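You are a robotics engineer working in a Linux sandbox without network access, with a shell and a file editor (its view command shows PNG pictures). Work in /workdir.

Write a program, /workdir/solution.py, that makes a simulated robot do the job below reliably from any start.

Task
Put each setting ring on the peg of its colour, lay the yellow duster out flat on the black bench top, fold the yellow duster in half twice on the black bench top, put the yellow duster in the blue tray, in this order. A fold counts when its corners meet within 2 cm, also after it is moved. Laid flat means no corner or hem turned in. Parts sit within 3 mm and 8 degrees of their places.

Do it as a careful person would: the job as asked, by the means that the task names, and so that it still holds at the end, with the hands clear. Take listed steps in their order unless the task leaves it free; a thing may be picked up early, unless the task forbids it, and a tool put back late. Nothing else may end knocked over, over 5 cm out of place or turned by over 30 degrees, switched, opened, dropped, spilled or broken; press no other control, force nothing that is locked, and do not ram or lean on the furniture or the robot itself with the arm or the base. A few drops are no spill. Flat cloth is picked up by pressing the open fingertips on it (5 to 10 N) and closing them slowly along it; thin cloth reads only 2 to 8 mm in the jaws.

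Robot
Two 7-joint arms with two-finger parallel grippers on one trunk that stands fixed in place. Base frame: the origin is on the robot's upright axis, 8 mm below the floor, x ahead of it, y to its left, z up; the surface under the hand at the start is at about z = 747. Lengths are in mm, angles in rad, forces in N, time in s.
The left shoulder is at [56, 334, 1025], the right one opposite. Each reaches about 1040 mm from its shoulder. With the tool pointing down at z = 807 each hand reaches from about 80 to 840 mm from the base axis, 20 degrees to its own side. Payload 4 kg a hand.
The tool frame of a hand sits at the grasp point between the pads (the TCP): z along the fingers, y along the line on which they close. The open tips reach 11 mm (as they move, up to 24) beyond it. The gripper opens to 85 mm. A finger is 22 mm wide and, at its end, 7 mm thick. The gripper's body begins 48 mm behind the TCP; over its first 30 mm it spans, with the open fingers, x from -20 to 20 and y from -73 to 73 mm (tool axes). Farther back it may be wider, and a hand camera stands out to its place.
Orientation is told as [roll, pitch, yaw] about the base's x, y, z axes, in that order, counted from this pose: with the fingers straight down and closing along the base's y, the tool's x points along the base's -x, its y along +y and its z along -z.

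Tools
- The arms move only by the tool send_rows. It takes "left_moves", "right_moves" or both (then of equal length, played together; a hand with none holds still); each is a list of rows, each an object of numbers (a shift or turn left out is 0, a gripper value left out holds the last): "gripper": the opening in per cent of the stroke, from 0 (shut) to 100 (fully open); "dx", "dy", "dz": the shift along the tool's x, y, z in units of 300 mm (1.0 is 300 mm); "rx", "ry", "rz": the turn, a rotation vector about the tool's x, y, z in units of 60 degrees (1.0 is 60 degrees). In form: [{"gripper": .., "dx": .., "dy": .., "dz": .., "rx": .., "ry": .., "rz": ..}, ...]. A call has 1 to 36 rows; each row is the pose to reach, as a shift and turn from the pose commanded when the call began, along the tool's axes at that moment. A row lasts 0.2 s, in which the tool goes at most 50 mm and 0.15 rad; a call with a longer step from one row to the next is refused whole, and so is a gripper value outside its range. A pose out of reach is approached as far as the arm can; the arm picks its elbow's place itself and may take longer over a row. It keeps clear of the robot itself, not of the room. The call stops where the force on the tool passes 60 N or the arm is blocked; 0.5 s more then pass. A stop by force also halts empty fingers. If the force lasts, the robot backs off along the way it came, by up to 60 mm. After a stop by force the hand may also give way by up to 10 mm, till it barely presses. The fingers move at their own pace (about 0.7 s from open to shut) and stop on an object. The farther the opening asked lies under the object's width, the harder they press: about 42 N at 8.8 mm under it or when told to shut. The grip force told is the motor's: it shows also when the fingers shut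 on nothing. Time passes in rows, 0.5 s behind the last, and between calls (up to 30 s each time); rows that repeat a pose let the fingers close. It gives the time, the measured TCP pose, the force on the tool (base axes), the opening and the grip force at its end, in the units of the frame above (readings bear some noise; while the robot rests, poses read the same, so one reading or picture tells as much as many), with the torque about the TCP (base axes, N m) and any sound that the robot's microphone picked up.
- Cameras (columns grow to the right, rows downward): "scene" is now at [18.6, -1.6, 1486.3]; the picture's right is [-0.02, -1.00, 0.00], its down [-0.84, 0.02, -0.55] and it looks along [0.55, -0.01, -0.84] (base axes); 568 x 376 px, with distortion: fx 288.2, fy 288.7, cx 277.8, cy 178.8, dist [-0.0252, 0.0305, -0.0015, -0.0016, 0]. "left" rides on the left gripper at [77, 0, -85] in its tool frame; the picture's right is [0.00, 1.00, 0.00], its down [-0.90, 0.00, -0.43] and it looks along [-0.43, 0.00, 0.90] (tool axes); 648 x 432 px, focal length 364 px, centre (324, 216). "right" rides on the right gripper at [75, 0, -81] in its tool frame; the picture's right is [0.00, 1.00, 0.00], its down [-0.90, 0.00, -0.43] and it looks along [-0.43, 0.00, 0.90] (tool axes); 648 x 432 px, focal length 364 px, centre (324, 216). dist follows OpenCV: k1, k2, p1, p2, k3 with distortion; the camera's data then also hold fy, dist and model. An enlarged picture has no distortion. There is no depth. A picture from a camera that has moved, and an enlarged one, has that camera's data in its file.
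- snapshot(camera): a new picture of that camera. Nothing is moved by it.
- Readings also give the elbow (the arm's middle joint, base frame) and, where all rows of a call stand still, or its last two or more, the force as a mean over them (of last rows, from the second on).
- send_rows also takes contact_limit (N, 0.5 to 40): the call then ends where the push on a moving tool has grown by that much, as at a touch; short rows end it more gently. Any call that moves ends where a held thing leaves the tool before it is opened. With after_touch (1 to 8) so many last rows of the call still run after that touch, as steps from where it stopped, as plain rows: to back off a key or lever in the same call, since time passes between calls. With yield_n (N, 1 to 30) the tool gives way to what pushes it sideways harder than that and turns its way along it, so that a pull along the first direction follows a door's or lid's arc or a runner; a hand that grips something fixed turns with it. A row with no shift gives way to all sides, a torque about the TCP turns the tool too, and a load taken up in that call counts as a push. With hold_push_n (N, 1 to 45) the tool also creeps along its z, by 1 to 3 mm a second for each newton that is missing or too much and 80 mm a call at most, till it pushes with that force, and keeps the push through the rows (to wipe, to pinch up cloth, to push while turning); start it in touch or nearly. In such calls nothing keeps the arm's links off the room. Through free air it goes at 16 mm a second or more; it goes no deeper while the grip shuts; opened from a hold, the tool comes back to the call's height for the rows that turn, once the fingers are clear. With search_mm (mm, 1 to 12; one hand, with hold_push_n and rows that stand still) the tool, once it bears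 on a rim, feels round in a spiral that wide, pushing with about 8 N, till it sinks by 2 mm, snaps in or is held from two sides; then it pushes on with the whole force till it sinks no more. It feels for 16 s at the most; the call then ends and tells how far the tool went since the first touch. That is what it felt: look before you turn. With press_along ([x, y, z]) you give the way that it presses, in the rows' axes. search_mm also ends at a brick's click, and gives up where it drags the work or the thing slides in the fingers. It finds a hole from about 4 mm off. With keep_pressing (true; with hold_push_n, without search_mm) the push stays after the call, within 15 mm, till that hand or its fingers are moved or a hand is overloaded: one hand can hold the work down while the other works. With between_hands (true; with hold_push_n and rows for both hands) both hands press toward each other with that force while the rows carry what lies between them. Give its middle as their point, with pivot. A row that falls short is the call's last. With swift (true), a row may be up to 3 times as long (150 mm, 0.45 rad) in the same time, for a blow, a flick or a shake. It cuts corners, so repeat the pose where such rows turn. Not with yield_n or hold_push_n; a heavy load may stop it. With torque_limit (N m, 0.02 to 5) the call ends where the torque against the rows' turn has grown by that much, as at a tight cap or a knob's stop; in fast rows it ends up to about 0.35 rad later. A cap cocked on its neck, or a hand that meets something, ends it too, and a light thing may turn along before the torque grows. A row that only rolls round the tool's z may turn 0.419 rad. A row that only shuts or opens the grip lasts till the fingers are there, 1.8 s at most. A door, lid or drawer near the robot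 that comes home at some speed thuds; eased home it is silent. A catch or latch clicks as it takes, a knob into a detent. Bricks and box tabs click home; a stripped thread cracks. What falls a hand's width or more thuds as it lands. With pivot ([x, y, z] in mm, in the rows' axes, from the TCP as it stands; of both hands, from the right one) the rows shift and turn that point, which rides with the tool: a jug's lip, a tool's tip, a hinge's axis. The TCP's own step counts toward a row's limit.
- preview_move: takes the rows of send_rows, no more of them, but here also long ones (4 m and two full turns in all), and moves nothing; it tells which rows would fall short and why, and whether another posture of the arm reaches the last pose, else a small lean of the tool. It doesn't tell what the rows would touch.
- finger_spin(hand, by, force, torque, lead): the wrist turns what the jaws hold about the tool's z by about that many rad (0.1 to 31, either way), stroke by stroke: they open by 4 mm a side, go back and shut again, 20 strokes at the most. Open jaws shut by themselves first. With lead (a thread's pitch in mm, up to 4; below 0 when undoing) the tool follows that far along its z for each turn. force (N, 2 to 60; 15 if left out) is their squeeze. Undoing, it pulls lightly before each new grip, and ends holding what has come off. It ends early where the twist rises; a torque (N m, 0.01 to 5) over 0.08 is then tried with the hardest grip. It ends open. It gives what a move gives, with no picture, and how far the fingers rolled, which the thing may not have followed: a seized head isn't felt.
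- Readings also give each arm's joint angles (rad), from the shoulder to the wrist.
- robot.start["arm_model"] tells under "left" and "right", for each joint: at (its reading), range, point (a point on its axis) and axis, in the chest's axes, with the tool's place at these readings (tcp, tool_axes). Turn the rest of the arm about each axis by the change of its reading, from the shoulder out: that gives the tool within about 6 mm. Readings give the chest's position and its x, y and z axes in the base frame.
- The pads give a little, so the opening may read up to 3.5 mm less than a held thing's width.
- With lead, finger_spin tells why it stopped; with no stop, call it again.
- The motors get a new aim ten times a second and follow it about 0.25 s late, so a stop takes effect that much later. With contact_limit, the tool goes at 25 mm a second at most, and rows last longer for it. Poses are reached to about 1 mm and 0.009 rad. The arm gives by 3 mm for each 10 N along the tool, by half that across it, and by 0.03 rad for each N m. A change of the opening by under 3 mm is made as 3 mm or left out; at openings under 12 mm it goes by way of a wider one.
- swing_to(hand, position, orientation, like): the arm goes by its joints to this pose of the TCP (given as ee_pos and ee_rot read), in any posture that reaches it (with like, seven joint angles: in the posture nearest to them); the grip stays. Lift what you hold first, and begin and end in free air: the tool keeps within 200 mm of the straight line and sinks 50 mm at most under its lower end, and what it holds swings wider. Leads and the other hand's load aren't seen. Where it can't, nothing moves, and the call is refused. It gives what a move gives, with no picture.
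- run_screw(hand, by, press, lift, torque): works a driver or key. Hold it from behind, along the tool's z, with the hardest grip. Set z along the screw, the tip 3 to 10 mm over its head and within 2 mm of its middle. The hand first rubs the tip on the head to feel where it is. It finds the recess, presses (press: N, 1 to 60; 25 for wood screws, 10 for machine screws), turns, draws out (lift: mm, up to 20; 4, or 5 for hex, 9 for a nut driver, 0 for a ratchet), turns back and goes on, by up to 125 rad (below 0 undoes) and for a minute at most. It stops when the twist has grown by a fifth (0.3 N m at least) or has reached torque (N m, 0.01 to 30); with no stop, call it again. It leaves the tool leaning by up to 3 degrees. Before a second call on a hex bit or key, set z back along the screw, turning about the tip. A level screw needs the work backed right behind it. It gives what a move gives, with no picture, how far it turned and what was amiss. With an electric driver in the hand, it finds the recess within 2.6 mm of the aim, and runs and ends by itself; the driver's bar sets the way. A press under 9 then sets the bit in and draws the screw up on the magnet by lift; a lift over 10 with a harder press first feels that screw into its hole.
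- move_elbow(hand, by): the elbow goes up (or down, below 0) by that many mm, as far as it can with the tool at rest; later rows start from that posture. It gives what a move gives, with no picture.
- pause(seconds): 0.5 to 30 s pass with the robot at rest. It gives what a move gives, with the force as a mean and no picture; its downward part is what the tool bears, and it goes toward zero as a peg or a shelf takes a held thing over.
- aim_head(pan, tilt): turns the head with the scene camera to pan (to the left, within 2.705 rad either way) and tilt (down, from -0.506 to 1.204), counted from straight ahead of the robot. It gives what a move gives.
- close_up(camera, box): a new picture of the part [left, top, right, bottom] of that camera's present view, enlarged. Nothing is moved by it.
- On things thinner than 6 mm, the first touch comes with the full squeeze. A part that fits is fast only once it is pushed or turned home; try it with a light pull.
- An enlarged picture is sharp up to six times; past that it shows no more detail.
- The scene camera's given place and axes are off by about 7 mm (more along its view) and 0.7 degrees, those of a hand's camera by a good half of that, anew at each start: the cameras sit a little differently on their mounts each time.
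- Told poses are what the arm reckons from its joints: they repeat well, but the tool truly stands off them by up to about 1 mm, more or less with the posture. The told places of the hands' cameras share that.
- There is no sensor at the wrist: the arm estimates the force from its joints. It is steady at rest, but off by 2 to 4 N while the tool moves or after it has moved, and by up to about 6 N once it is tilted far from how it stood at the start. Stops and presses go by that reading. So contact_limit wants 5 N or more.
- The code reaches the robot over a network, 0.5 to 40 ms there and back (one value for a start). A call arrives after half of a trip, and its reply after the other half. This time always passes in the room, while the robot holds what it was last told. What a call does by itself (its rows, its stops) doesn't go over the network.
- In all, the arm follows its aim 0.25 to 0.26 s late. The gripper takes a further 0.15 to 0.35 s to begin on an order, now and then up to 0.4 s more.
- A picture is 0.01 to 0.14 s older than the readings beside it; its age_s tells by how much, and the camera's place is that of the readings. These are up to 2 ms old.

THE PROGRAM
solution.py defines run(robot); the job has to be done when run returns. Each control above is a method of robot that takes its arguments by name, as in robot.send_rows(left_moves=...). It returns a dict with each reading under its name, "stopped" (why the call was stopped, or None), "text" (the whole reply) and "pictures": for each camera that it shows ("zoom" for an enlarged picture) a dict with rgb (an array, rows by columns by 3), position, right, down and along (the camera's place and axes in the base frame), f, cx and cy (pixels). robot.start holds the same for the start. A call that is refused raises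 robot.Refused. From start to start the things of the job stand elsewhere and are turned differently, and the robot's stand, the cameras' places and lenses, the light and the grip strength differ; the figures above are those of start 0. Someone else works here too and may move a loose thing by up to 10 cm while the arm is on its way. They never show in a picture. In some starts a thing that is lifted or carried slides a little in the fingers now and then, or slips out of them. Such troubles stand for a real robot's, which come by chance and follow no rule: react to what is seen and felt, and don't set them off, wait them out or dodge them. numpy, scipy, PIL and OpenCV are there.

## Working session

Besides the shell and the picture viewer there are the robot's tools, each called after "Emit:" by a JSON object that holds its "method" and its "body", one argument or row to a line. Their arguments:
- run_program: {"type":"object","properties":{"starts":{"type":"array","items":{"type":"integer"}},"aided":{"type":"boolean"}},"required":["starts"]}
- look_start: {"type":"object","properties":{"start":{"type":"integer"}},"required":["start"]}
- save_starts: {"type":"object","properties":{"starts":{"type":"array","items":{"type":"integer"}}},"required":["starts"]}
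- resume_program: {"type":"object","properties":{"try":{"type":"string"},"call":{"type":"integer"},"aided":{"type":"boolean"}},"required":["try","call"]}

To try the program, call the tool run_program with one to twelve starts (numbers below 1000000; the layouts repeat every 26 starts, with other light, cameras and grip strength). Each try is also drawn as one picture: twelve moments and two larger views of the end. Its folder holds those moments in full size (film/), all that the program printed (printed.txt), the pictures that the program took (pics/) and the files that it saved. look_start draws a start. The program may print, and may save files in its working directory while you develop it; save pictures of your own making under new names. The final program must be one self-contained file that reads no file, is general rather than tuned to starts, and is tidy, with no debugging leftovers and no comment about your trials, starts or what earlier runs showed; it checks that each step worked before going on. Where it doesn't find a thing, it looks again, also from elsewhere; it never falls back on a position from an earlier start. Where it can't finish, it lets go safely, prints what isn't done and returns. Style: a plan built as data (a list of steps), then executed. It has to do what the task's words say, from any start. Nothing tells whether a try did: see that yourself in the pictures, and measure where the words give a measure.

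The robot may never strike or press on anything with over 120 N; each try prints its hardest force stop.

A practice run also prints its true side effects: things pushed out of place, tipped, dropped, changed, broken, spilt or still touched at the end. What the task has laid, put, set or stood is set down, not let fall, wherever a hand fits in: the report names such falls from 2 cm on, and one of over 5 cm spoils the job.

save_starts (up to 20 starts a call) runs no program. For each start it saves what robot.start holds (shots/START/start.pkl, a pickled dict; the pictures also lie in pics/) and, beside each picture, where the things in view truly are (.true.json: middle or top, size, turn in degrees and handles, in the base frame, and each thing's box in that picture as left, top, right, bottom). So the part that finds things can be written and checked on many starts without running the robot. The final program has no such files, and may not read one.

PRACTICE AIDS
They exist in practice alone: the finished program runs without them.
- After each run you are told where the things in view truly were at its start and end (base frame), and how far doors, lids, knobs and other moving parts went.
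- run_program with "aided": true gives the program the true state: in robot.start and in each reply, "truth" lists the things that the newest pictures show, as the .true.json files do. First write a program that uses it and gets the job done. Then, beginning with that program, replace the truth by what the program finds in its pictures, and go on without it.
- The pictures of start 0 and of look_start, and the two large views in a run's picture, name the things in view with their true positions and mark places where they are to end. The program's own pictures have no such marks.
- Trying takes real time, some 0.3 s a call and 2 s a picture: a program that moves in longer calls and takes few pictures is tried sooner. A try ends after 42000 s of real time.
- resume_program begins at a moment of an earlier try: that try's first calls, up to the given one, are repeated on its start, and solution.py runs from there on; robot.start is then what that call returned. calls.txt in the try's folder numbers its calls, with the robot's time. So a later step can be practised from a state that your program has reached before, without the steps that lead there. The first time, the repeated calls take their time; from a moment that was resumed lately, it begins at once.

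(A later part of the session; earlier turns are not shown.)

```bash
cd /workdir && cat src/70_cloth.py src/78_fold.py src/80_plan.py
```

```text
# ---------------------------------------------------------------------------------------------
# Seeing the duster
# ---------------------------------------------------------------------------------------------

class Shape:
    """The duster's outline as one picture shows it."""

    def __init__(self, plan, mask):
        self.plan, self.mask, self.area = plan, mask, plan.area(mask)
        cells = max(cv2.findContours(mask.astype(np.uint8), cv2.RETR_EXTERNAL,
                                     cv2.CHAIN_APPROX_NONE)[0], key=len)[:, 0]
        self.outline = plan.grid[cells[:, 1], cells[:, 0]]
        self.hull, self.box = hull_of(self.outline), box_round(self.outline)
        self.middle = self.box.mean(axis=0)
        self.corners = largest_quadrangle(self.hull)
        self.side = np.sqrt(cv2.contourArea(np.float32(self.corners)))

    def outermost(self, way, among=slice(None)):
        points = self.outline[among]
        return points[(points @ way).argmax()]

    def around(self, xy, radius):
        """The share of the way round a point that is cloth, and the way to that cloth."""
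        ways = toward(np.linspace(0, 2 * np.pi, 120, endpoint=False)).T
        cloth = self.plan.sample(self.mask.astype(np.float32), (xy + radius * ways)[None])[0]
        return cloth.mean(), unit(cloth @ ways)

    def bluntness(self, xy):
        """By how many degrees the outline at a point differs from a square corner."""
        return np.mean([abs(360 * self.around(xy, radius)[0] - 90) for radius in (12, 25, 50)])

    def waviness(self, a, b):
        """How far the outline strays from the straight line between two of its points."""
        return max(abs(gap([self.outline], xy)) for xy in np.linspace(a, b, 20))

    def facing(self, way):
        """The corners anticlockwise, beginning with the two whose side faces that way."""
        turns = [np.roll(self.corners, -i, axis=0) for i in range(4)]
        return max(turns, key=lambda c: unit(c[1] - c[0]) @ left_of(toward(way)))

    def frame(self, way):
        """The rectangle that fits the middle parts of the four sides: its middle, the direction
        of its side nearest to the heading `way`, its length that way and its width."""
        corners, ends = self.facing(way), []
        for a, b in zip(corners, np.roll(corners, -1, axis=0)):
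            along, inward = (self.outline - a) @ (b - a) / dist(a, b) ** 2, left_of(unit(b - a))
            depth = (self.outline - a) @ inward
            ends.append([a + share * (b - a) + inward * np.median(depth[(abs(along - share) < 0.17) & (depth < 60)])
                         for share in (0.27, 0.73)])
        (far, left, near, right), runs = np.mean(ends, axis=1), np.diff(ends, axis=1)[:, 0]
        ahead = unit(runs[3] - runs[1] + left_of(runs[2] - runs[0]))
        middle = (far + near) @ ahead / 2 * ahead + (left + right) @ left_of(ahead) / 2 * left_of(ahead)
        return middle, ahead, (far - near) @ ahead, (left - right) @ left_of(ahead)

    def ledge(self, corner, along, inward):
        """How far lower layers stick out at the side that runs from a corner: the hem that lies
        on them shows as a thin dark line."""
        runs, depths = np.arange(24.0, 64.0), np.arange(-16.0, 48.0, 0.5)
        strip, view = corner + runs[:, None, None] * along + depths[:, None] * inward, self.plan.view
        green = cv2.remap(view.rgb[..., 1], np.float32(view.pixels(strip, self.plan.z)), None, cv2.INTER_LINEAR)
        dark = ndimage.gaussian_filter1d(np.log(green + 5), 1.6, axis=1, order=2)
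        rim = hem = np.median(depths[(self.plan.sample(np.float32(self.mask), strip) > 0.5).argmax(axis=1)])
        rows, columns = np.indices(dark.shape)
        for slant in np.arange(-0.6, 0.61, 0.04):
            lines = ndimage.map_coordinates(dark, [rows, columns + slant * (rows - rows.mean())], order=1)
            hem = depths[np.percentile(lines, 35, axis=0) > 2.6 * np.median(np.abs(dark))].max(initial=hem)
        return hem - rim

    def corner_gap(self, way):
        """How far apart the stacked corners that point toward a heading are seen to lie."""
        corner, after, _, before = np.roll(self.corners, -(self.corners @ toward(way)).argmax(), axis=0)
        one, other = unit(after - corner), unit(before - corner)
        return 1.15 * np.hypot(self.ledge(corner, one, left_of(one)), self.ledge(corner, other, -left_of(other)))

    def overhang(self, length, width):
        """By how much the outline exceeds a size; a top layer that hides the others does that."""
        return (np.linalg.norm(length_and_width(self.box), axis=1) - (length, width)).max()

    def is_rectangle(self, length, width, slack):
        sides = np.linalg.norm(self.corners - np.roll(self.corners, 1, axis=0), axis=1)
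        misfit = min(np.abs(sides - wanted * 2).max() for wanted in ([length, width], [width, length]))
        blunt = max(min(dist(c, b) for c in self.corners) for b in self.box)
        wavy = max(map(self.waviness, self.corners, np.roll(self.corners, 1, axis=0)))
        DBG('  rect', sides, 'misfit', misfit, 'blunt', blunt, 'wavy', wavy, 'area', self.area / length / width)
        return misfit < slack and blunt < 1.3 * slack and wavy < 0.8 * slack


def largest_quadrangle(hull):
    points = cv2.approxPolyDP(np.float32(hull), 0.7, True)[:, 0].astype(float)
    points = np.repeat(points, 1 if len(points) > 3 else 4, axis=0)
    quads = points[np.array(list(itertools.combinations(range(len(points)), 4)))]
    one, other = quads[:, 2] - quads[:, 0], quads[:, 3] - quads[:, 1]
    return quads[(one[:, 0] * other[:, 1] - one[:, 1] * other[:, 0]).argmax()]


def cloth_in(bench, plan):
    """What is yellow, with the duller shades that border on it."""
    yellow, dull = plan.coloured("yellow"), plan.coloured("warm")
    if "stand" in bench.outlines:
        foot = bench.outlines["stand"]
        top = [plan.view.lifted(xy, bench.z + BLOCK_HEIGHT, plan.z) for xy in foot]
        stand = plan.inside(hull_of([*foot, *top]))
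        yellow, dull = yellow & ~stand, dull & ~plan.shaped(stand, cv2.MORPH_DILATE, 16)
    yellow = plan.shaped(yellow, cv2.MORPH_OPEN, 4)
    grown = ndimage.binary_dilation(yellow, iterations=int(12 * plan.scale), mask=dull | yellow)
    return ndimage.binary_fill_holes(plan.shaped(grown, cv2.MORPH_CLOSE, 4))


def look_at_duster(bench, middle, half):
    view = bench.eyes.close("scene", middle, bench.z, half + 15)
    plan = Plan(view, middle, half + 70, bench.z + 2)
    for mask in plan.patches(cloth_in(bench, plan), 6000)[:1]:
        shape = Shape(plan, mask)
        bench.outlines["duster"] = shape.hull
        SHOW(shape)
        return shape
    raise Setback("the yellow duster is out of sight")


def find_duster(bench):
    """Looks at the whole duster with the hands out of the way."""
    bench.rest()
    for pan, tilt in (HEAD_AIM, (0.0, 0.7), (0.6, 0.95), (-0.6, 0.95)):
        bench.aim(pan, tilt)
        plan = Plan(bench.eyes.whole("scene"), (620, 0), 620, bench.z + 2, 0.4)
        for patch in plan.patches(cloth_in(bench, plan), 6000)[:1]:
            middle, half = cv2.minEnclosingCircle(np.float32(plan.grid[patch]))
            return look_at_duster(bench, np.array(middle), half)
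    raise Setback("the yellow duster was not found")


# ---------------------------------------------------------------------------------------------
# Handling the duster
# ---------------------------------------------------------------------------------------------

Station = namedtuple("Station", "xy height way lean")


def finger_room(bench, xy):
    """How far a place is from the stand and from the tray's rim."""
    return min(gap([bench.outlines["stand"]], xy), abs(gap([bench.outlines["tray"]], xy)))


def choose_grips(bench, spots, orders=None, turns=(0.0,), swing=0.0):
    """Shares out the spots (a place and the heading of the ridge to raise there) among the hands,
    which are to turn by `swing` afterwards. Returns the pose in which each hand pinches; None if
    the arms cannot do it."""
    def choices(hand, xy, ridge):
        for flip, turn, lean in itertools.product((0, np.pi), turns, np.linspace(-0.6, 0.6, 9)):
            yaw = wound(hand, xy, ridge + flip + turn)
            p = tip_pose(xy, bench.z + 11 * abs(np.sin(lean)), yaw, lean * toward(yaw))
            reach = min(ease(hand, p), ease(hand, shifted(p, dz=CLEAR_HEIGHT)), bench.arms.wall_room(p))
            if reach > 0:
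                twist = abs(yaw + swing - easy_yaw(hand, xy))
                yield comfort(reach) - 150 * abs(lean) - 90 * abs(turn) - 3 * twist, p

    best, grips = -np.inf, None
    if min(finger_room(bench, xy) for xy, _ in spots) < 20:
        return None
    for order in orders or itertools.permutations(HANDS, len(spots)):
        for picks in itertools.product(*(choices(h, *spot) for h, spot in zip(order, spots))):
            merit, poses = sum(m for m, _ in picks), {h: p for h, (_, p) in zip(order, picks)}
            if merit > best:
                room = min(apart(poses), apart({h: shifted(p, dz=LARGEST_SIDE / 2) for h, p in poses.items()}))
                merit += comfort(room + 15) + 0.05 * min(room - 100, 0)
                if merit > best and room > 0:
                    best, grips = merit, poses
    return grips


def check_unmoved(bench, name, colour, height):
    """Makes sure that nothing of a thing shows outside the outline by which the hands are led."""
    outline, z = bench.outlines[name], bench.z + height
    middle, half = box_round(outline).mean(axis=0), np.ptp(outline, axis=0).max() / 2 + 100
    plan = Plan(bench.eyes.close("scene", middle, z, half), middle, half, z, 0.7)
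    strayed = plan.coloured(colour) & ~plan.shaped(plan.inside(outline), cv2.MORPH_DILATE, 16 + 2 * height)
    strayed &= ~plan.shaped(plan.inside(bench.outlines["stand"]), cv2.MORPH_DILATE, 60)
    for point, inward in bench.edges:
        strayed &= (plan.grid - point) @ inward > 0
    DBG('  strayed', plan.area(strayed))
    if plan.patches(strayed, 400):
        raise Setback(f"the {name} is no longer where it was seen")


def touch_down(bench, grips, span):
    """Presses the fingertips, `span` apart, on the cloth."""
    if grips is None:
        raise Spoilt("the duster lies out of the hands' reach")
    DBG('  grips', *[(h, tip_of(p)[:2], np.degrees(p[3:])) for h, p in grips.items()], apart(grips))
    arms = bench.arms
    bench.go({h: shifted(p, dz=50) for h, p in grips.items()}, opening=span)
    for hand in grips:
        arms.raise_elbow(hand)
    arms.follow({h: [shifted(p, dz=30), shifted(p, dz=2)] for h, p in grips.items()}, step=5, contact_limit=9)
    check_unmoved(bench, "duster", "yellow", 2)
    if any(arms.position(h)[2] > p[2] + 27 for h, p in grips.items()):
        raise Setback("the fingers met something above the cloth")
    arms.grip(grips, span, span, span, hold_push_n=PRESS)


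def leaving(at):
    """The stations by which open fingers leave the edge that they have laid down."""
    return [at._replace(xy=at.xy + 45 * np.tan(at.lean) * toward(at.way), height=height)
            for height in (at.height + 45, CLEAR_HEIGHT)]


class Carry:
    """Hands that hold the duster and lead it, as one, along the heading `way`."""

    def __init__(self, bench, hands, way):
        self.bench, self.arms, self.way = bench, bench.arms, way
        grips = {h: self.arms.pose(h) for h in hands}
        tips = {h: tip_of(p)[:2] for h, p in grips.items()}
        self.start = np.mean(list(tips.values()), axis=0)
        self.aside = {h: (xy - self.start) @ left_of(toward(way)) for h, xy in tips.items()}
        self.yaws = {h: p[3] - way for h, p in grips.items()}
        self.splay = self.toe = 0.0

    @property
    def span(self):
        return np.ptp(list(self.aside.values()))

    def widen(self, span):
        self.aside = {h: np.sign(aside) * span / 2 for h, aside in self.aside.items()}

    def stretch(self, at, most):
        """Moves the hands apart till the cloth between them is taut, and eases it again."""
        if self.span < most:
            self.widen(most)
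            self.through(at, step=3, contact_limit=7)
            self.widen(dist(*(tip_of(self.arms.pose(h)) for h in HANDS)) - 12)
            DBG('  span', self.span)

    def poses(self, at):
        """The hands' poses at a station, and how well they suit the arms."""
        ahead, left = toward(at.way), left_of(toward(at.way))
        for splay in np.arange(0, self.splay + 0.01, 0.05):
            found = {h: within_reach(h, at.xy + aside * left, self.bench.z + at.height,
                                     at.way + self.yaws[h] - self.toe * np.sign(aside),
                                     at.lean * ahead + splay * np.sign(aside) * left)
                     for h, aside in self.aside.items()}
            poses = {h: p for h, (_, p) in found.items()}
            if not self.splay or apart(poses) > 15:
                break
        room = min(apart(poses) + 20, *map(self.arms.wall_room, poses.values()))
        return poses, sum(merit for merit, _ in found.values()) + comfort(room)

    def through(self, *stations, step=30, **options):
        poses = [self.poses(at)[0] for at in stations]
        self.arms.follow({h: [p[h] for p in poses] for h in self.aside}, step=step, slack=45, **options)
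        self.way = stations[-1].way
        if min(map(self.arms.width, self.aside)) < EMPTY:
            raise Setback("the duster slipped out of the fingers")

    def let_go(self, at, opening=34):
        self.arms.grip(list(self.aside), opening)
        self.bench.put_back = None
        clear = [self.poses(station)[0] for station in leaving(at)]
        self.arms.follow({h: [p[h] for p in clear] for h in self.aside})


def runway(bench, length, lead, lean, middle, way):
    """The stations by which cloth that hangs `length` long is laid round `middle`, with the hands
    ending `lead` beyond it. The hem is first drawn over the bench's front edge, which combs out
    its corners, or else brushed along the top."""
    end, uphill = middle + lead * toward(way), bench.front[1] @ toward(way)
    if uphill > 0.8:
        outside = (bench.onto_bench(end) + 30 + 60 * lean) / uphill
        opening = (outside, 1.05 * length + 10), (outside, 0.62 * length), (35, 25 + 0.05 * length)
    else:
        opening = (1.25 * length + 28, 1.05 * length + 5), (0.75 * length + 13, 0.78 * length), (0.1 * length, 0.12 * length + 3)
    return [Station(end - back * toward(way), height, way, lean) for back, height in (*opening, (0, 14))]


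def roominess(bench, middles, way, length, width):
    """A score for each of these middles: how clear of other things cloth would lie round it."""
    fine, coarse = np.linspace(-0.5, 0.5, 25), np.linspace(-0.4, 0.4, 7)
    under = np.vstack([grid_of(fine, (-0.5, 0.5)), grid_of((-0.5, 0.5), fine), grid_of(coarse, coarse)])
    points = middles[:, None] + under * (length, width) @ [toward(way), left_of(toward(way))]
    free = bench.room("duster")(points).min(axis=1)
    return comfort(free - 5) + 10 * np.minimum(free - 5, 0)


def choose_runway(carry, length, width, stations_for, way, turn):
    """Where to lay the hanging cloth: clear of other things, within reach, and as near to the
    middle of the workplace and to the heading `way` as that allows."""
    middles = grid_of(range(320, 700, 8), range(-280, 380, 10))
    options = []
    for off in np.arange(-turn, turn + 0.05, 0.1):
        brushed = roominess(carry.bench, middles - 40 * toward(way + off), way + off, length, width)
        merit = (roominess(carry.bench, middles, way + off, length, width) + 0.1 * brushed
                 - 40 * abs(off) - 0.06 * np.linalg.norm(middles - WORK_PLACE, axis=1))
        options += [(merit[i], way + off, middles[i]) for i in np.argsort(-merit)[np.arange(20) ** 2]]
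    best, stations = -np.inf, None
    for merit, way, middle in sorted(options, key=lambda option: -option[0])[:500]:
        if merit > best:
            trial = stations_for(middle, way)
            merit += carry.poses(trial[0])[1] / 2 + min(carry.poses(at)[1] for at in (trial[-1], *leaving(trial[-1])))
            if merit > best:
                best, stations = merit, trial
    DBG('  runway', stations[-1].xy, np.degrees(stations[-1].way), best)
    return stations


def free_middle(bench):
    """The middle of a part of the workplace that has room for the duster."""
    middles = grid_of(range(380, 560, 20), range(-200, 200, 20))
    merit = roominess(bench, middles, 0, 300, 300) - 0.1 * np.linalg.norm(middles - WORK_PLACE, axis=1)
    return middles[merit.argmax()]


def lay_aside(bench):
    """Lays whatever cloth the hands still hold down on the bench."""
    arms = bench.arms
    held = {h: arms.pose(h) for h in HANDS if arms.holds(h)}
    for hand in set(HANDS) - set(held):
        bench.go({hand: REST[hand]}, opening=34)
    if held:
        *xy, height = np.mean([tip_of(p) for p in held.values()], axis=0) - bench.z * UP
        middle = free_middle(bench)
        way = [(middle - [130, 0], height), (middle + [min(height, 300) / 2, 0], 35)] if height > 75 else [(xy, 35)]
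        arms.follow({h: [within_reach(h, tip_of(p)[:2] + to - xy, bench.z + up, p[3], p[4:])[1] for to, up in way]
                     for h, p in held.items()}, step=25, slack=80)
        arms.grip(list(held), 34)
    bench.put_back = None


def bite_again(arms, hands):
    """Eases and shuts again the fingers that a kink in the cloth props open."""
    before = dict.fromkeys(hands, np.inf)
    for _ in range(3):
        before = {h: arms.width(h) for h in before if arms.width(h) > ONE_RIDGE and abs(arms.width(h) - before[h]) > 0.5}
        if before:
            arms.grip(before, 13, 0, 0)
            DBG('  bite', *before.items(), [arms.width(h) for h in hands])


def take_up(bench, grips, way, span):
    """Pinches up ridges of cloth by closing the pressed fingertips along it."""
    touch_down(bench, grips, span)
    bench.arms.grip(grips, *np.arange(span, 12, -9), 0, 0, 0, hold_push_n=PRESS)
    bite_again(bench.arms, grips)
    DBG('  pinch', [bench.arms.width(h) for h in grips])
    if min(map(bench.arms.width, grips)) < EMPTY:
        bench.arms.grip(grips, span)
        bench.misses += 1
        raise Setback("the fingers did not catch the cloth")
    bench.put_back, bench.misses = partial(lay_aside, bench), 0
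    return Carry(bench, grips, way)


# ---------------------------------------------------------------------------------------------
# Folding the duster and putting it away
# ---------------------------------------------------------------------------------------------

Pinch = namedtuple("Pinch", "inset span behind")

FIRST_FOLD = Pinch(inset=50, span=38, behind=4.5)
SECOND_FOLD = Pinch(inset=31, span=63, behind=-0.5)


def take_by_middle(bench, shape, ways, pinch):
    """Pinches the cloth on its middle line across the first of these headings that the arms can
    manage. Hems stand up a little, and so seem to lie farther off than they do."""
    for way in ways:
        middle, ahead, _, width = shape.frame(way)
        DBG('  frame', middle, ahead * 1000, _, width, bench.duster_side)
        middle = middle - [2.5, 0] - pinch.behind * ahead
        aside = (width / 2 - pinch.inset) * left_of(ahead)
        spots = [(middle + side * aside, heading(aside)) for side in (1, -1)]
        grips = choose_grips(bench, spots, swing=ways[0] - way)
        if grips:
            return take_up(bench, grips, heading(ahead), pinch.span)
    fetch(bench, shape)
    raise Spoilt("the duster had to be brought within reach")


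def fold(bench, carry, length, width, laid_way, lean):
    """Lifts cloth by its middle line and lays it down, folded, behind that line, which then
    faces about the heading `laid_way`."""
    stations = choose_runway(carry, length, width,
                             partial(runway, bench, length, length / 2 - 22, lean), laid_way, 0.6)
    carry.through(Station(carry.start, 60, carry.way, 0), Station(carry.start, length + 10, carry.way, 0),
                  *stations)
    carry.let_go(stations[-1])
    bench.crease = carry.way


def corners_meet(shape, length, width, ways):
    """Whether the cloth has that size and the corners stacked toward these headings meet, with
    something to spare for what is still to be done with it."""
    apart_by = max(shape.overhang(length, width), *map(shape.corner_gap, ways))
    DBG('  meet', shape.overhang(length, width), *map(shape.corner_gap, ways))
    return shape.is_rectangle(length, width, 26) and apart_by < CORNERS_MEET - 4


def fold_once(bench):
    side, shape = bench.duster_side, find_duster(bench)
    if not is_flat(bench, shape, 22):
        raise Spoilt("the duster no longer lies flat")
    carry = take_by_middle(bench, shape, (-np.pi / 2, 0.0), FIRST_FOLD)
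    fold(bench, carry, side / 2, side, -np.pi / 2, 0.17)
    if not corners_meet(find_duster(bench), side, side / 2, bench.crease + np.pi * np.array([0.75, 1.25])):
        raise Spoilt("the corners of the first fold do not meet")


def fold_again(bench):
    side, shape = bench.duster_side, find_duster(bench)
    if not shape.is_rectangle(side, side / 2, 28):
        raise Spoilt("the first fold has come apart")
    carry = take_by_middle(bench, shape, [bench.crease + np.pi / 2], SECOND_FOLD)
    fold(bench, carry, side / 2, side / 2, heading(bench.front[1]), 0.5)
    if not corners_meet(find_duster(bench), side / 2, side / 2, [bench.crease + 0.75 * np.pi]):
        raise Spoilt("the corners of the second fold do not meet")


def take_by_closed_corner(bench, shape, hand):
    """Pinches the folded duster where both creases meet, for there a pull acts on all layers."""
    corner = shape.outermost(toward(bench.crease - np.pi / 4))
    way = heading(corner - shape.middle)
    spot = corner - (22 + 6 * min(bench.misses, 2)) * toward(way), way
    return take_up(bench, choose_grips(bench, [spot], [[hand]], (0.0, 0.3, -0.3)), way, 56)


def way_into_tray(carry, shape):
    """The stations by which the folded duster is slid to the tray and drawn in over a corner."""
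    tray = carry.bench.outlines["tray"]
    middle = tray.mean(axis=0)
    diagonal = max(tray - middle, key=lambda half: half @ (toward(carry.way) + unit(middle - carry.start)))
    ahead, way = unit(diagonal), carry.way + wrap(heading(diagonal) - carry.way)
    rim, end = middle - diagonal + 12 * ahead, middle + (dist(carry.start, shape.middle) - 2) * ahead
    slide = rim - min(60, (rim - carry.start) @ ahead - 10) * ahead - carry.start
    swerve = wrap(heading(slide) - way) * min(np.linalg.norm(slide) / 300, 0.8)
    return [Station(carry.start + 0.1 * slide, 10, carry.way, 0),
            Station(carry.start + 0.5 * slide, 10, way + swerve, 0),
            Station(carry.start + slide, 12, way + swerve / 2, 0),
            Station(rim - 25 * ahead, 48, way + swerve / 3, 0),
            Station(rim + 25 * ahead, 44, way + swerve / 5, 0),
            Station(end - 35 * ahead, 42, way, 0), Station(end, 35, way, 0), Station(end, 15, way, 0)]


def slide_into_tray(bench, shape):
    carry = take_by_closed_corner(bench, shape, nearer_hand(bench.outlines["tray"].mean(axis=0)))
    stations = way_into_tray(carry, shape)
    for part in (stations[:2], stations[2:4], stations[4:7], stations[7:]):
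        check_unmoved(bench, "tray", "blue", TRAY_HEIGHT)
        carry.through(*part, step=20)
        bench.crease = carry.way + np.pi / 4
    carry.let_go(stations[-1], 44)


def put_in_tray(bench):
    side = bench.duster_side / 2
    for moved in (False, True):
        find_tray(bench)
        shape = find_duster(bench)
        DBG('  meet', shape.corner_gap(bench.crease + 0.75 * np.pi))
        if not shape.is_rectangle(side, side, 38) or shape.corner_gap(bench.crease + 0.75 * np.pi) > CORNERS_MEET - 2:
            raise Spoilt("the folds have come apart")
        DBG('  in tray', max(gap([bench.outlines["tray"]], xy) for xy in shape.hull))
        if max(gap([bench.outlines["tray"]], xy) for xy in shape.hull) < 0:
            return
        if moved:
            raise Setback("the duster does not lie within the tray")
        slide_into_tray(bench, shape)


# ---------------------------------------------------------------------------------------------
# The plan
# ---------------------------------------------------------------------------------------------

Step = namedtuple("Step", "aim action tries rests_on", defaults=(3, None))

LAY_FLAT = Step("lay the duster out flat", lay_flat, 10)
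STEPS = [
    Step("move the hands out of the way", get_ready),
    Step("measure the bench's height", feel_bench),
    Step("find the pegs", find_stand),
    Step("find the duster", find_duster),
    Step("find the tray", find_tray),
    Step("find the rings", find_rings),
    *(Step(f"put the {colour} ring on its peg", partial(put_ring, colour=colour), 7) for colour in COLOURS),
    Step("fit the head's camera to the hand's", calibrate_head),
    LAY_FLAT,
    Step("fold the duster in half", fold_once, 5, LAY_FLAT),
    Step("fold the duster in half again", fold_again, 5, LAY_FLAT),
    Step("put the duster in the tray", put_in_tray, 5, LAY_FLAT),
    Step("see that the rings are still on their pegs", check_rings),
]


def let_go_safely(bench):
    """Sets down what the hands hold, opens them a little and takes them out of the way."""
    arms = bench.arms
    for _ in range(3):
        if bench.put_back:
            with contextlib.suppress(Setback):
                bench.put_back()
    bench.put_back = None
    for hand in filter(arms.holds, HANDS):
        with contextlib.suppress(Setback):
            arms.rise([hand], bench.level(5) - arms.position(hand)[2], step=5, contact_limit=8)
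        arms.grip([hand], arms.width(hand) + 25)
    with contextlib.suppress(Setback):
        bench.rest()


def execute(bench, steps):
    """Takes the steps in order; repeats one that fails, after the one it rests on if need be."""
    at, failures = 0, Counter()
    while at < len(steps):
        step = steps[at]
        try:
            DBG('STEP', step.aim, bench)
            step.action(bench)
            at += 1
        except (Setback, ValueError, IndexError, cv2.error) as trouble:
            DBG('SETBACK', trouble)
            print(f"Could not {step.aim} this time: {trouble}")
            let_go_safely(bench)
            failures[step.aim] += 1
            if isinstance(trouble, Spoilt) and step.rests_on:
                at = steps.index(step.rests_on)
            if failures[step.aim] >= step.tries:
                print("Not done: " + "; ".join(step.aim for step in steps[at:]))
                return
    print("All steps are done.")


def run(robot):
    execute(Bench(robot), STEPS)
```

```bash
cd /workdir && cat src/75_flat.py
```

```text
# ---------------------------------------------------------------------------------------------
# Laying the duster flat
# ---------------------------------------------------------------------------------------------

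HANGING = Station(np.array([520.0, 0.0]), LARGEST_SIDE + 20, 0.0, 0.0)
ANY_TURN = (0.0, 0.4, -0.4, 0.8, -0.8, 1.2, -1.2)
FAR_PATS = 0.0, [(54, 14), (40, 36), (40, 14), (26, 14), (11, 12)]
NEAR_PATS = np.pi, [(40, 14), (26, 36), (26, 14), (11, 58), (11, 36), (11, 12)]


def is_flat(bench, shape, slack):
    clear = gap([shape.hull], np.vstack(bench.others("duster"))) > -6 and gap(bench.others("duster"), shape.hull) > -6
    return clear and shape.side > 0.945 * LARGEST_SIDE and shape.is_rectangle(shape.side, shape.side, slack)


def front_of_heap(shape):
    """The left and right ends of the pleated edge that a heap turns to the robot."""
    grid, right = shape.plan.grid, shape.outermost(unit([-1, -0.6]))
    spacing = np.linalg.norm(shape.outline - right, axis=1)
    left = shape.outermost(unit([-1, 0.25]), (spacing > min(80, 0.8 * spacing.max())) & (spacing < 180))
    out, across = left_of(unit(left - right)), unit(left - right)
    whole = shape.plan.shaped(shape.mask, cv2.MORPH_CLOSE, 10)
    parts = shape.plan.patches(whole & ((grid - right) @ out > -40), 0)
    edge = grid[np.any([part for part in parts if ((grid[part] - left) @ across).min() < 5], axis=0)]
    return edge[(edge @ (out + across)).argmax()], right


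def spots_behind(shape, first, second, back, inset):
    """Where a line that runs `back` mm behind two points of the outline enters and leaves the
    cloth, each moved in by `inset`."""
    along = unit(second - first)
    reach = np.arange(-12, dist(first, second) + 12)
    inward = unit(shape.plan.grid[shape.mask].mean(axis=0) - (first + second) / 2)
    line = first + back * inward + reach[:, None] * along
    on_cloth = line[shape.plan.sample(np.float32(shape.mask), line[None])[0] > 0.5]
    return [(on_cloth[0] + inset * along, heading(along)), (on_cloth[-1] - inset * along, heading(along))]


def hem_merit(shape, facing):
    """How much the side that faces that way looks like a hem between two free corners: its
    length, less something for blunt ends."""
    a, b = shape.facing(facing)[:2]
    DBG('  hem', np.degrees(facing), dist(a, b), shape.bluntness(a), shape.bluntness(b), shape.waviness(a, b))
    return dist(a, b) - sum(6 * max(shape.bluntness(end) - 14, 0) for end in (a, b))


def fetch(bench, shape):
    """Drags the duster with one hand to where there is room for both."""
    middle, plan = free_middle(bench), shape.plan
    inner = plan.grid[::8, ::8][plan.shaped(shape.mask, cv2.MORPH_ERODE, 50)[::8, ::8]]
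    xy = max(inner, key=lambda xy: 10 * min(finger_room(bench, xy), 45) - dist(xy, middle))
    way = heading(middle - shape.middle)
    carry = take_up(bench, choose_grips(bench, [(xy, way + np.pi / 2)], turns=ANY_TURN), way, 44)
    goal = Station(carry.start + middle - shape.middle, 20, way, 0)
    carry.through(Station(carry.start, 90, way, 0), goal._replace(height=90), goal)
    carry.let_go(goal)


def hang_up(bench, shape, grips):
    """Lifts the duster in front of the robot, with the cloth between the hands drawn out."""
    way = heading(left_of(tip_of(grips["right"]) - tip_of(grips["left"])))
    carry = take_up(bench, grips, way, 38)
    carry.splay = 0.7
    carry.through(Station(carry.start, 70, way, 0), step=20)
    carry.through(Station((carry.start + HANGING.xy) / 2, 280, way / 2, 0), HANGING)
    carry.stretch(HANGING, LARGEST_SIDE - 40)
    SHOW(bench.eyes.close("scene", HANGING.xy, bench.z + 280, 250))
    return carry


def open_out(bench, carry):
    """Draws the hanging duster onto the bench over its front edge, till the two corners that come
    last lie free."""
    stations_for = partial(runway, bench, LARGEST_SIDE, LARGEST_SIDE / 2 - 50, 0)
    stations = choose_runway(carry, LARGEST_SIDE - 40, LARGEST_SIDE - 30, stations_for, heading(bench.front[1]), 0.3)
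    trailing = stations[-1].way + np.pi
    for carry.toe, enough in ((0.0, 280), (-0.5, 240), (-0.2, 0)):
        carry.through(HANGING, *stations)
        if hem_merit(look_at_duster(bench, stations[-1].xy + 130 * toward(trailing), 250), trailing) > enough:
            break
    carry.let_go(stations[-1])


def lay_out(bench):
    """Lays the duster, which hangs by one hem, down toward the robot."""
    outward = heading(-bench.front[1])
    carry = Carry(bench, HANDS, outward)
    stations_for = partial(runway, bench, LARGEST_SIDE - 24, LARGEST_SIDE / 2 - 34, -0.3)
    stations = choose_runway(carry, LARGEST_SIDE - 8, LARGEST_SIDE - 8, stations_for, outward, 0.3)
    down = stations[-1]._replace(height=4, lean=0)
    carry.through(*stations, down)
    carry.let_go(down, 44)


def pat_hem(bench, shape, facing, places):
    """Pats out the kinks that pinches have left near the two corners of a side. The places are
    given by how far they lie behind that side and in from its ends."""
    arms, ends = bench.arms, shape.facing(facing)[:2]
    inward = left_of(unit(ends[1] - ends[0]))
    grips = choose_grips(bench, spots_behind(shape, *ends, *places[0]), turns=(0.0, 0.4, -0.4))
    if not grips:
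        return
    touch_down(bench, grips, 0)
    down = {hand: arms.pose(hand) for hand in HANDS}
    arms.rise(HANDS, 18)
    for back, inset in np.diff(places, axis=0):
        for hand, p in down.items():
            to_middle = left_of(inward) * np.sign((ends.mean(axis=0) - p[:2]) @ left_of(inward))
            down[hand] = shifted(p, back * inward + inset * to_middle)
            arms.raise_elbow(hand)
        arms.follow({h: [shifted(p, dz=up) for up in (18, 8, 0, 0, 16, 18)] for h, p in down.items()})


def pat_corners(bench, shape):
    """Pats all four corners flat, a second time if need be, and returns the outline afterwards."""
    for _ in range(2):
        for facing, places in (FAR_PATS, NEAR_PATS):
            with contextlib.suppress(Setback):
                pat_hem(bench, shape, facing, places)
            shape = find_duster(bench)
        if is_flat(bench, shape, 9):
            break
    return shape


def sides_to_take(shape, opened):
    """The pairs of points by which the duster might be lifted, the most promising first. After an
    opening that is the side that came last."""
    if opened:
        return [shape.facing(np.pi)[:2]]
    if shape.side < 0.7 * LARGEST_SIDE:
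        return [front_of_heap(shape)]
    facings = {np.pi: 25, np.pi / 2: 0, -np.pi / 2: 0}
    return [shape.facing(way)[:2] for way in sorted(facings, key=lambda way: -hem_merit(shape, way) - facings[way])]


def lay_flat(bench):
    """Opens the duster out till two opposite hems have shown their whole length, and then lays
    it out. If they stay equally short, a third hem is turned in; the duster is then laid out as
    it is and taken from the side."""
    openings, span = 0, 0.0
    for attempt in range(12):
        shape = find_duster(bench)
        if not openings and is_flat(bench, shape, 23):
            shape = pat_corners(bench, shape)
            if is_flat(bench, shape, max(10.5, 7 + attempt)):
                bench.duster_side = max(shape.frame(0)[2:])
                return
        hem = hem_merit(shape, np.pi)
        whole = openings and min(span + 20, hem) > LARGEST_SIDE - 20 - 15 * min(openings, 6)
        ready = whole or (openings > 1 and hem > 230 and abs(span + 26 - hem) < 15)
        back = 14 if ready else 40 if openings else 33
        choices = (choose_grips(bench, spots_behind(shape, *ends, back, 11 + 12 * bench.misses), turns=ANY_TURN)
                   for ends in sides_to_take(shape, openings))
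        grips = next(filter(None, choices), None)
        if not grips:
            fetch(bench, shape)
            continue
        carry = hang_up(bench, shape, grips)
        if ready:
            lay_out(bench)
        else:
            open_out(bench, carry)
        openings, span = 0 if ready else openings + 1, carry.span
    raise Setback("the duster does not lie flat yet")
```

```bash
cd /workdir && cat src/60_rings.py
```

```text
# ---------------------------------------------------------------------------------------------
# The setting rings
# ---------------------------------------------------------------------------------------------

Hold = namedtuple("Hold", "lean take_yaw put_yaw")
CARRY_HEIGHT = STAND_HEIGHT + 10


def rings_in(bench, view, xy, half, scale):
    rings = loose_rings(Plan(view, xy, half, bench.z + RING_HEIGHT, scale))
    return [ring for ring in rings if gap([bench.outlines["stand"]], ring.xy) > 5]


def find_rings(bench, colours=COLOURS):
    """Looks over the bench till the loose rings of these colours are found."""
    missing = set(colours)
    for view, xy in bench.search():
        for ring in rings_in(bench, view, xy, 270, 1.6):
            if ring.colour in missing:
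                bench.rings[ring.colour] = ring, view, view.pixels(ring.xy, bench.z + RING_HEIGHT)
                bench.outlines[ring.colour] = circle(ring.xy, ring.radius)
                bench.radii[ring.colour] = ring.radius
                missing.discard(ring.colour)
        if not missing:
            return
    raise Setback(f"no loose {' or '.join(sorted(missing))} ring was found")


def ring_pose(xy, foot, yaw, lean):
    """The pose in which the pads are round a ring that stands at xy on the level `foot`."""
    return tip_pose(xy - 5 * np.sin(lean) * toward(yaw), foot + 1.5 + 11 * np.sin(lean), yaw,
                    lean * toward(yaw))


def choose_hold(hand, radius, take, put):
    """How to hold a ring so that the arm reaches, and the fingers have room, where it is taken and
    where it is put; each of these is a place, its level and the outlines in the way there."""
    def best_yaw(lean, xy, foot, obstacles):
        def merit(yaw):
            fingers = [xy + side * (radius + out) * left_of(toward(yaw))
                       for side in (-1, 1) for out in (12, 32)]
            p = ring_pose(xy, foot, yaw, lean)
            reach = min(ease(hand, p), ease(hand, shifted(p, dz=CLEAR_HEIGHT)))
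            return (min(reach, 45) + 5 * min(reach, 10) + 3 * min(gap(obstacles, fingers), 25)
                    - 2 * abs(yaw - easy_yaw(hand, xy)))

        return max((merit(yaw), yaw) for yaw in easy_yaw(hand, xy) + np.linspace(-2.7, 2.7, 55))

    holds = []
    for lean in np.arange(0, 0.8, 0.1):
        (taking, take_yaw), (putting, put_yaw) = best_yaw(lean, *take), best_yaw(lean, *put)
        holds.append((taking + putting - 25 * lean, Hold(lean, take_yaw, put_yaw)))
    return max(holds)[1]


def hover_over_ring(bench, colour):
    """Brings the open fingers over the ring, following it if it has been moved."""
    hand, top = bench.ring_hand, bench.z + RING_HEIGHT
    ring, first_view, pixel = bench.rings.pop(colour)
    del bench.outlines[colour]
    peg = (bench.pegs[colour].xy, bench.z + BLOCK_HEIGHT,
           [circle(p.xy, p.radius - 4) for c, p in bench.pegs.items() if c != colour])
    high = True
    for _ in range(8):
        if high:
            hold = choose_hold(hand, ring.radius, (ring.xy, bench.z, bench.others()), peg)
        over = ring_pose(ring.xy, bench.z + (95 if high else 30), hold.take_yaw, hold.lean)
        direct = dist(bench.arms.position(hand)[:2], over[:2]) < 20
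        bench.go({hand: over}, 0 if direct else CLEAR_HEIGHT, opening=2 * ring.radius + 16)
        view = bench.eyes.whole(hand)
        near = rings_in(bench, view, ring.xy, 150, 2.5)
        rim = rim_near(Plan(view, ring.xy, 40, top, 4), ring.xy, ring.radius, 3.0)
        same = [r for r in near if r.colour == colour or dist(r.xy, ring.xy) < 15]
        same = [r for r in same + [rim] * (rim.support > 0.6) if abs(r.radius - ring.radius) < 1]
        for other in near:
            if other.colour in bench.rings:
                bench.outlines[other.colour] = circle(other.xy, other.radius)
        if not same:
            raise Setback(f"the {colour} ring is no longer where it was seen")
        still, ring = dist(same[0].xy, ring.xy) < (15 if high else 5), same[0]
        if still and not high:
            if dist(first_view.ground(pixel, top), ring.xy) < 12 and first_view.error is bench.overview.error:
                bench.landmarks.append((first_view, pixel, ring.xy, top))
            bench.radii[colour] = ring.radius
            return ring, hold
        high = not still
    raise Setback(f"the {colour} ring does not stay in one place")


def route(bench, start, goal):
    """A corner by way of which a low load passes as little over other things as it can, and the
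    height at which to carry it."""
    steps, shares = np.arange(-240, 241, 20), np.linspace(0, 1, 30)[:, None]
    corners = ((start + goal) / 2 + grid_of(steps, steps))[:, None]
    legs, room, cost = [end + shares * (corners - end) for end in (start, goal)], bench.room(), 0
    for leg in legs:
        heap = np.array([gap([bench.outlines["duster"]], line[::3]) for line in leg])
        toll = np.clip(35 - room(leg), 0, None).mean(axis=1) / 4
        cost += np.linalg.norm(leg[:, -1] - leg[:, 0], axis=1) * (1 + toll) + 5 * np.clip(70 - heap, 0, 70)
    best = cost.argmin()
    low = gap([bench.outlines["duster"]], [leg[best, 5:] for leg in legs]) > 25
    return corners[best, 0], CARRY_HEIGHT if low else CLEAR_HEIGHT


def carry_ring(bench, goal):
    here = bench.arms.pose(bench.ring_hand)
    start, end = tip_of(here)[:2], tip_of(goal)[:2]
    corner, height = route(bench, start, end)
    between = here + (goal - here) * dist(start, corner) / (dist(start, corner) + dist(corner, end) + 1)
    way = [here, shifted(between, corner - tip_of(between)[:2]), goal]
    raised = [shifted(p, dz=max(0, bench.z + height - tip_of(p)[2])) for p in way]
    bench.arms.move(bench.ring_hand, *raised, goal, step=30)


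def free_place(bench, near):
    """A bare place on the bench, close to the given one and in easy reach of the hand."""
    steps = np.arange(-250, 251, 10)
    places = near + grid_of(steps, steps)
    reach = np.linalg.norm(places - SHOULDER[bench.ring_hand], axis=1)
    merit = (10 * np.minimum(bench.room()(places[None])[0], 70) - np.linalg.norm(places - near, axis=1)
             - 3 * np.abs(reach - np.clip(reach, 300, 620)))
    return places[merit.argmax()]


def set_ring_down(bench):
    """Stands the ring that the hand holds, if it still does, on a bare place of the bench."""
    arms, hand = bench.arms, bench.ring_hand
    if arms.holds(hand):
        here = arms.pose(hand)
        xy = free_place(bench, tip_of(here)[:2])
        over = within_reach(hand, xy, bench.z + CARRY_HEIGHT, here[3], here[4:])[1]
        carry_ring(bench, over)
        arms.move(hand, shifted(over, dz=-CARRY_HEIGHT), step=4, contact_limit=7)
        arms.grip([hand], arms.width(hand) + 20)
    bench.put_back = None


def line_up(bench, colour, ring, hold, offset):
    """Sees the held ring and its peg in one picture, and returns the pose that seats the ring.
    `offset` is where the ring's top was when it was gripped, in the tool's axes."""
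    arms, hand, foot = bench.arms, bench.ring_hand, bench.z + BLOCK_HEIGHT
    peg = bench.pegs[colour]
    beside = peg.xy + 22 * toward(hold.put_yaw)
    carry_ring(bench, ring_pose(beside, bench.z + CARRY_HEIGHT, hold.put_yaw, hold.lean))
    view = bench.eyes.whole(hand)
    top = arms.position(hand) + arms.axes(hand) @ offset
    held = rim_near(Plan(view, top, 40, top[2], 5), top[:2], ring.radius, 3.0)
    plan = Plan(view, peg.xy, 45, foot, 4)
    disc = peg_discs(plan).get(colour) or rim_near(plan, peg.xy, peg.radius, 3.0)
    DBG('held', held.xy - top[:2], held.radius - ring.radius, held.support, 'disc', disc.xy - peg.xy, disc.radius - peg.radius, disc.support)
    if held.support < 0.5 or dist(held.xy, top[:2]) > 1.2 or abs(held.radius - ring.radius) > 1.2:
        raise Setback(f"the {colour} ring has shifted in the fingers")
    if disc.support < 0.5 or dist(disc.xy, peg.xy) > 12:
        raise Setback("the peg stand is no longer where it was seen")
    bench.note_pegs({c: p._replace(xy=p.xy + disc.xy - peg.xy) for c, p in bench.pegs.items()})
    return shifted(arms.pose(hand), disc.xy - held.xy, foot + RING_HEIGHT - top[2])


def slide_on(bench, seated):
    """Lowers the held ring over the peg till it stands on the block."""
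    arms, hand = bench.arms, bench.ring_hand
    above = shifted(seated, dz=CARRY_HEIGHT - BLOCK_HEIGHT)
    arms.move(hand, above, step=12)
    arms.settle({hand: above})
    arms.move(hand, shifted(seated, dz=0.5), step=2.5, contact_limit=7)
    DBG('slide', arms.position(hand) - seated[:3], arms.force(hand))
    short = arms.position(hand)[2] - seated[2]
    if short > 2:
        search = {"search_mm": 4} if short > 14 else {}
        arms.call("send_rows", **{hand + "_moves": [{}] * 5}, hold_push_n=8, **search)
        DBG('search', arms.position(hand) - seated[:3], arms.force(hand))
    if arms.position(hand)[2] > seated[2] + 12:
        arms.move(hand, above)
        raise Setback("the ring did not go down the peg")


def is_shaded(bench, view, peg):
    """Whether the pale part round a peg is uneven, as a ring is and a bare white disc is not."""
    plan = Plan(view, peg.xy, 30, bench.z + BLOCK_HEIGHT, 4)
    pin = hull_of([*circle(peg.xy, 5), *circle(view.lifted(peg.xy, bench.z + STAND_HEIGHT, plan.z), 5)])
    disc = plan.inside(circle(peg.xy, peg.radius)) & ~plan.inside(pin)
    light = (plan.saturation < 0.2) & (plan.value > 0.5 * plan.value[disc].max())
    shades = plan.value[disc & plan.shaped(light, cv2.MORPH_ERODE, 4)]
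    return len(shades) > 50 and np.percentile(shades, 10) < 0.9 * np.percentile(shades, 90)


def sits_on_peg(bench, view, colour):
    peg, radius = bench.pegs[colour], bench.radii[colour]
    plan = Plan(view, peg.xy, 40, bench.z + BLOCK_HEIGHT + RING_HEIGHT, 4)
    least = 0.45 if colour == "white" and is_shaded(bench, view, peg) else 0.72
    rims = (rim_near(plan, xy, radius, 2.5) for xy in (peg.xy, *circle(peg.xy, 4)[::2]))
    return any(rim.support > least and dist(rim.xy, peg.xy) < 7 and abs(rim.radius - radius) < 1.2 for rim in rims)


def look_at_peg(bench, colour):
    """Whether the ring is on its peg, as seen from up to three sides."""
    return any(sits_on_peg(bench, bench.look_down(bench.ring_hand, bench.pegs[colour].xy, 200, spin), colour)
               for spin in (0.0, 1.5, -1.5))


def stray_in(bench, plan, colour):
    """The middle and the outline of something that is pale or of the ring's colour, has about
    its size and is no known thing; None if there is no such thing."""
    radius, known = bench.radii[colour], np.zeros(plan.seen.shape, bool)
    odd = pale(plan) if colour == "white" else pale(plan) | plan.coloured(colour)
    for c in {colour, "white", *bench.seated}:
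        peg = bench.pegs[c]
        levels = [(peg.radius + 2, BLOCK_HEIGHT), (8, STAND_HEIGHT)]
        levels += [(bench.radii[c] + 3, BLOCK_HEIGHT + RING_HEIGHT)] * (c in bench.seated)
        known |= plan.inside(hull_of([plan.view.lifted(xy, bench.z + height, plan.z)
                                      for size, height in levels for xy in circle(peg.xy, size)]))
    known |= bench.room("stand")(plan.grid) < 12
    for patch in plan.patches(plan.shaped(plan.shaped(odd & ~known, cv2.MORPH_CLOSE, 4), cv2.MORPH_OPEN, 7), 180):
        box = box_round(plan.grid[patch])
        if 1.4 * radius < np.linalg.norm(length_and_width(box)[0]) < 2 * radius + 14:
            votes = np.float32(plan.inside(hull_of(plan.grid[patch]))) * 2 - ~known
            fit = cv2.filter2D(votes, -1, np.float32(plan.disc(2 * radius)))
            return plan.grid[fit >= fit.max() - 4 * radius * plan.scale ** 2].mean(axis=0), box
    return None


def rescue_ring(bench, colour, xy):
    """Stands a ring that lies on the stand, leans on it or lies on its side back on the bench."""
    arms, hand, radius = bench.arms, bench.ring_hand, bench.radii[colour]
    arms.grip([hand], STROKE)
    for _ in range(2):
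        stray = stray_in(bench, Plan(bench.look_down(hand, xy, 220), xy, 50, bench.z + 24, 3), colour)
        if stray is None:
            return False
        xy, box = stray
    length, width = length_and_width(box)
    DBG('stray', xy, np.linalg.norm([length, width], axis=1), gap([bench.outlines["stand"]], xy))
    if gap([bench.outlines["stand"]], xy) > radius + 15:
        if np.linalg.norm(width) > 0.8 * np.linalg.norm(length):
            return False
        way = max(unit(width), -unit(width), key=lambda way: gap(bench.others(), xy + 30 * way))
        yaw = wound(hand, xy, heading(length))
        start, end = (within_reach(hand, xy + reach * way, bench.z + 2 * radius - 5, yaw, np.zeros(2))[1]
                      for reach in (-28, 10))
        bench.go({hand: start}, opening=0)
        arms.move(hand, end, step=5, contact_limit=10)
        return True
    foot = bench.z + BLOCK_HEIGHT * (gap([bench.outlines["stand"]], xy) < 0)
    pegs = [circle(peg.xy, bench.radii[c] if c in bench.seated else 5) for c, peg in bench.pegs.items()]
    spot = (xy, foot, pegs if foot > bench.z else bench.others())
    hold = choose_hold(hand, radius, spot, spot)
    round_it = ring_pose(xy, foot, hold.take_yaw, hold.lean)
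    bench.go({hand: shifted(round_it, dz=45)}, opening=2 * radius + 16)
    arms.move(hand, round_it, step=4, contact_limit=6)
    arms.rise([hand], 1.5)
    bench.put_back = partial(set_ring_down, bench)
    arms.grip([hand], 2 * radius + 3, 4, 4)
    arms.rise([hand], STAND_HEIGHT, step=10)
    set_ring_down(bench)
    return True


def regain_ring(bench, colour):
    """Finds a ring that has been lost sight of: on its peg, or else ready to be taken again."""
    bench.seated.discard(colour)
    view = follow_stand(bench)
    middle = bench.outlines["stand"].mean(axis=0)
    stray = stray_in(bench, Plan(view, middle, 150, bench.z + 24, 2), colour)
    if sits_on_peg(bench, view, colour) and look_at_peg(bench, colour):
        return bench.seated.add(colour)
    if stray and gap([bench.outlines["stand"]], stray[0]) < bench.radii[colour]:
        rescue_ring(bench, colour, stray[0])
    with contextlib.suppress(Setback):
        return find_rings(bench, [colour])
    if look_at_peg(bench, colour):
        return bench.seated.add(colour)
    for view, xy in bench.search(near=middle):
        stray = stray_in(bench, Plan(view, xy, 200, bench.z + RING_HEIGHT, 1.6), colour)
        if stray and rescue_ring(bench, colour, stray[0]):
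            break
        bench.rest()
    return find_rings(bench, [colour])


def put_ring(bench, colour):
    if colour not in bench.rings:
        regain_ring(bench, colour)
    if colour in bench.seated:
        return
    arms, hand, top = bench.arms, bench.ring_hand, bench.z + RING_HEIGHT
    ring, hold = hover_over_ring(bench, colour)
    DBG(colour, ring, hold)
    round_it = ring_pose(ring.xy, bench.z, hold.take_yaw, hold.lean)
    arms.move(hand, shifted(round_it, dz=20), round_it, step=5, contact_limit=8)
    if arms.position(hand)[2] > round_it[2] + 3:
        raise Setback(f"the fingers met something beside the {colour} ring")
    bench.put_back = partial(set_ring_down, bench)
    arms.grip([hand], 2 * ring.radius + 3, 2 * ring.radius - 10, 2 * ring.radius - 10)
    held = rim_near(Plan(bench.eyes.whole(hand), ring.xy, 40, top, 5), ring.xy, ring.radius, 3.0)
    DBG('width', arms.width(hand), held.xy - ring.xy, held.radius - ring.radius, held.support)
    if abs(arms.width(hand) + 1.5 - 2 * ring.radius) > 4 or held.support < 0.5:
        raise Setback(f"the {colour} ring is not in the fingers")
    offset = arms.axes(hand).T @ ([*held.xy, top] - arms.position(hand))
    slide_on(bench, line_up(bench, colour, held, hold, offset))
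    arms.grip([hand], 2 * ring.radius + 10)
    bench.put_back = None
    arms.rise([hand], 45, step=20)
    if not sits_on_peg(bench, bench.eyes.whole(hand), colour):
        raise Setback(f"the {colour} ring is not seen on its peg")
    bench.seated.add(colour)


def check_rings(bench):
    """Makes sure that every ring is still on its peg, and puts back any that is not."""
    bench.rest()
    view = follow_stand(bench)
    for colour in COLOURS:
        if not (sits_on_peg(bench, view, colour) or look_at_peg(bench, colour)):
            put_ring(bench, colour)
    bench.rest()
```

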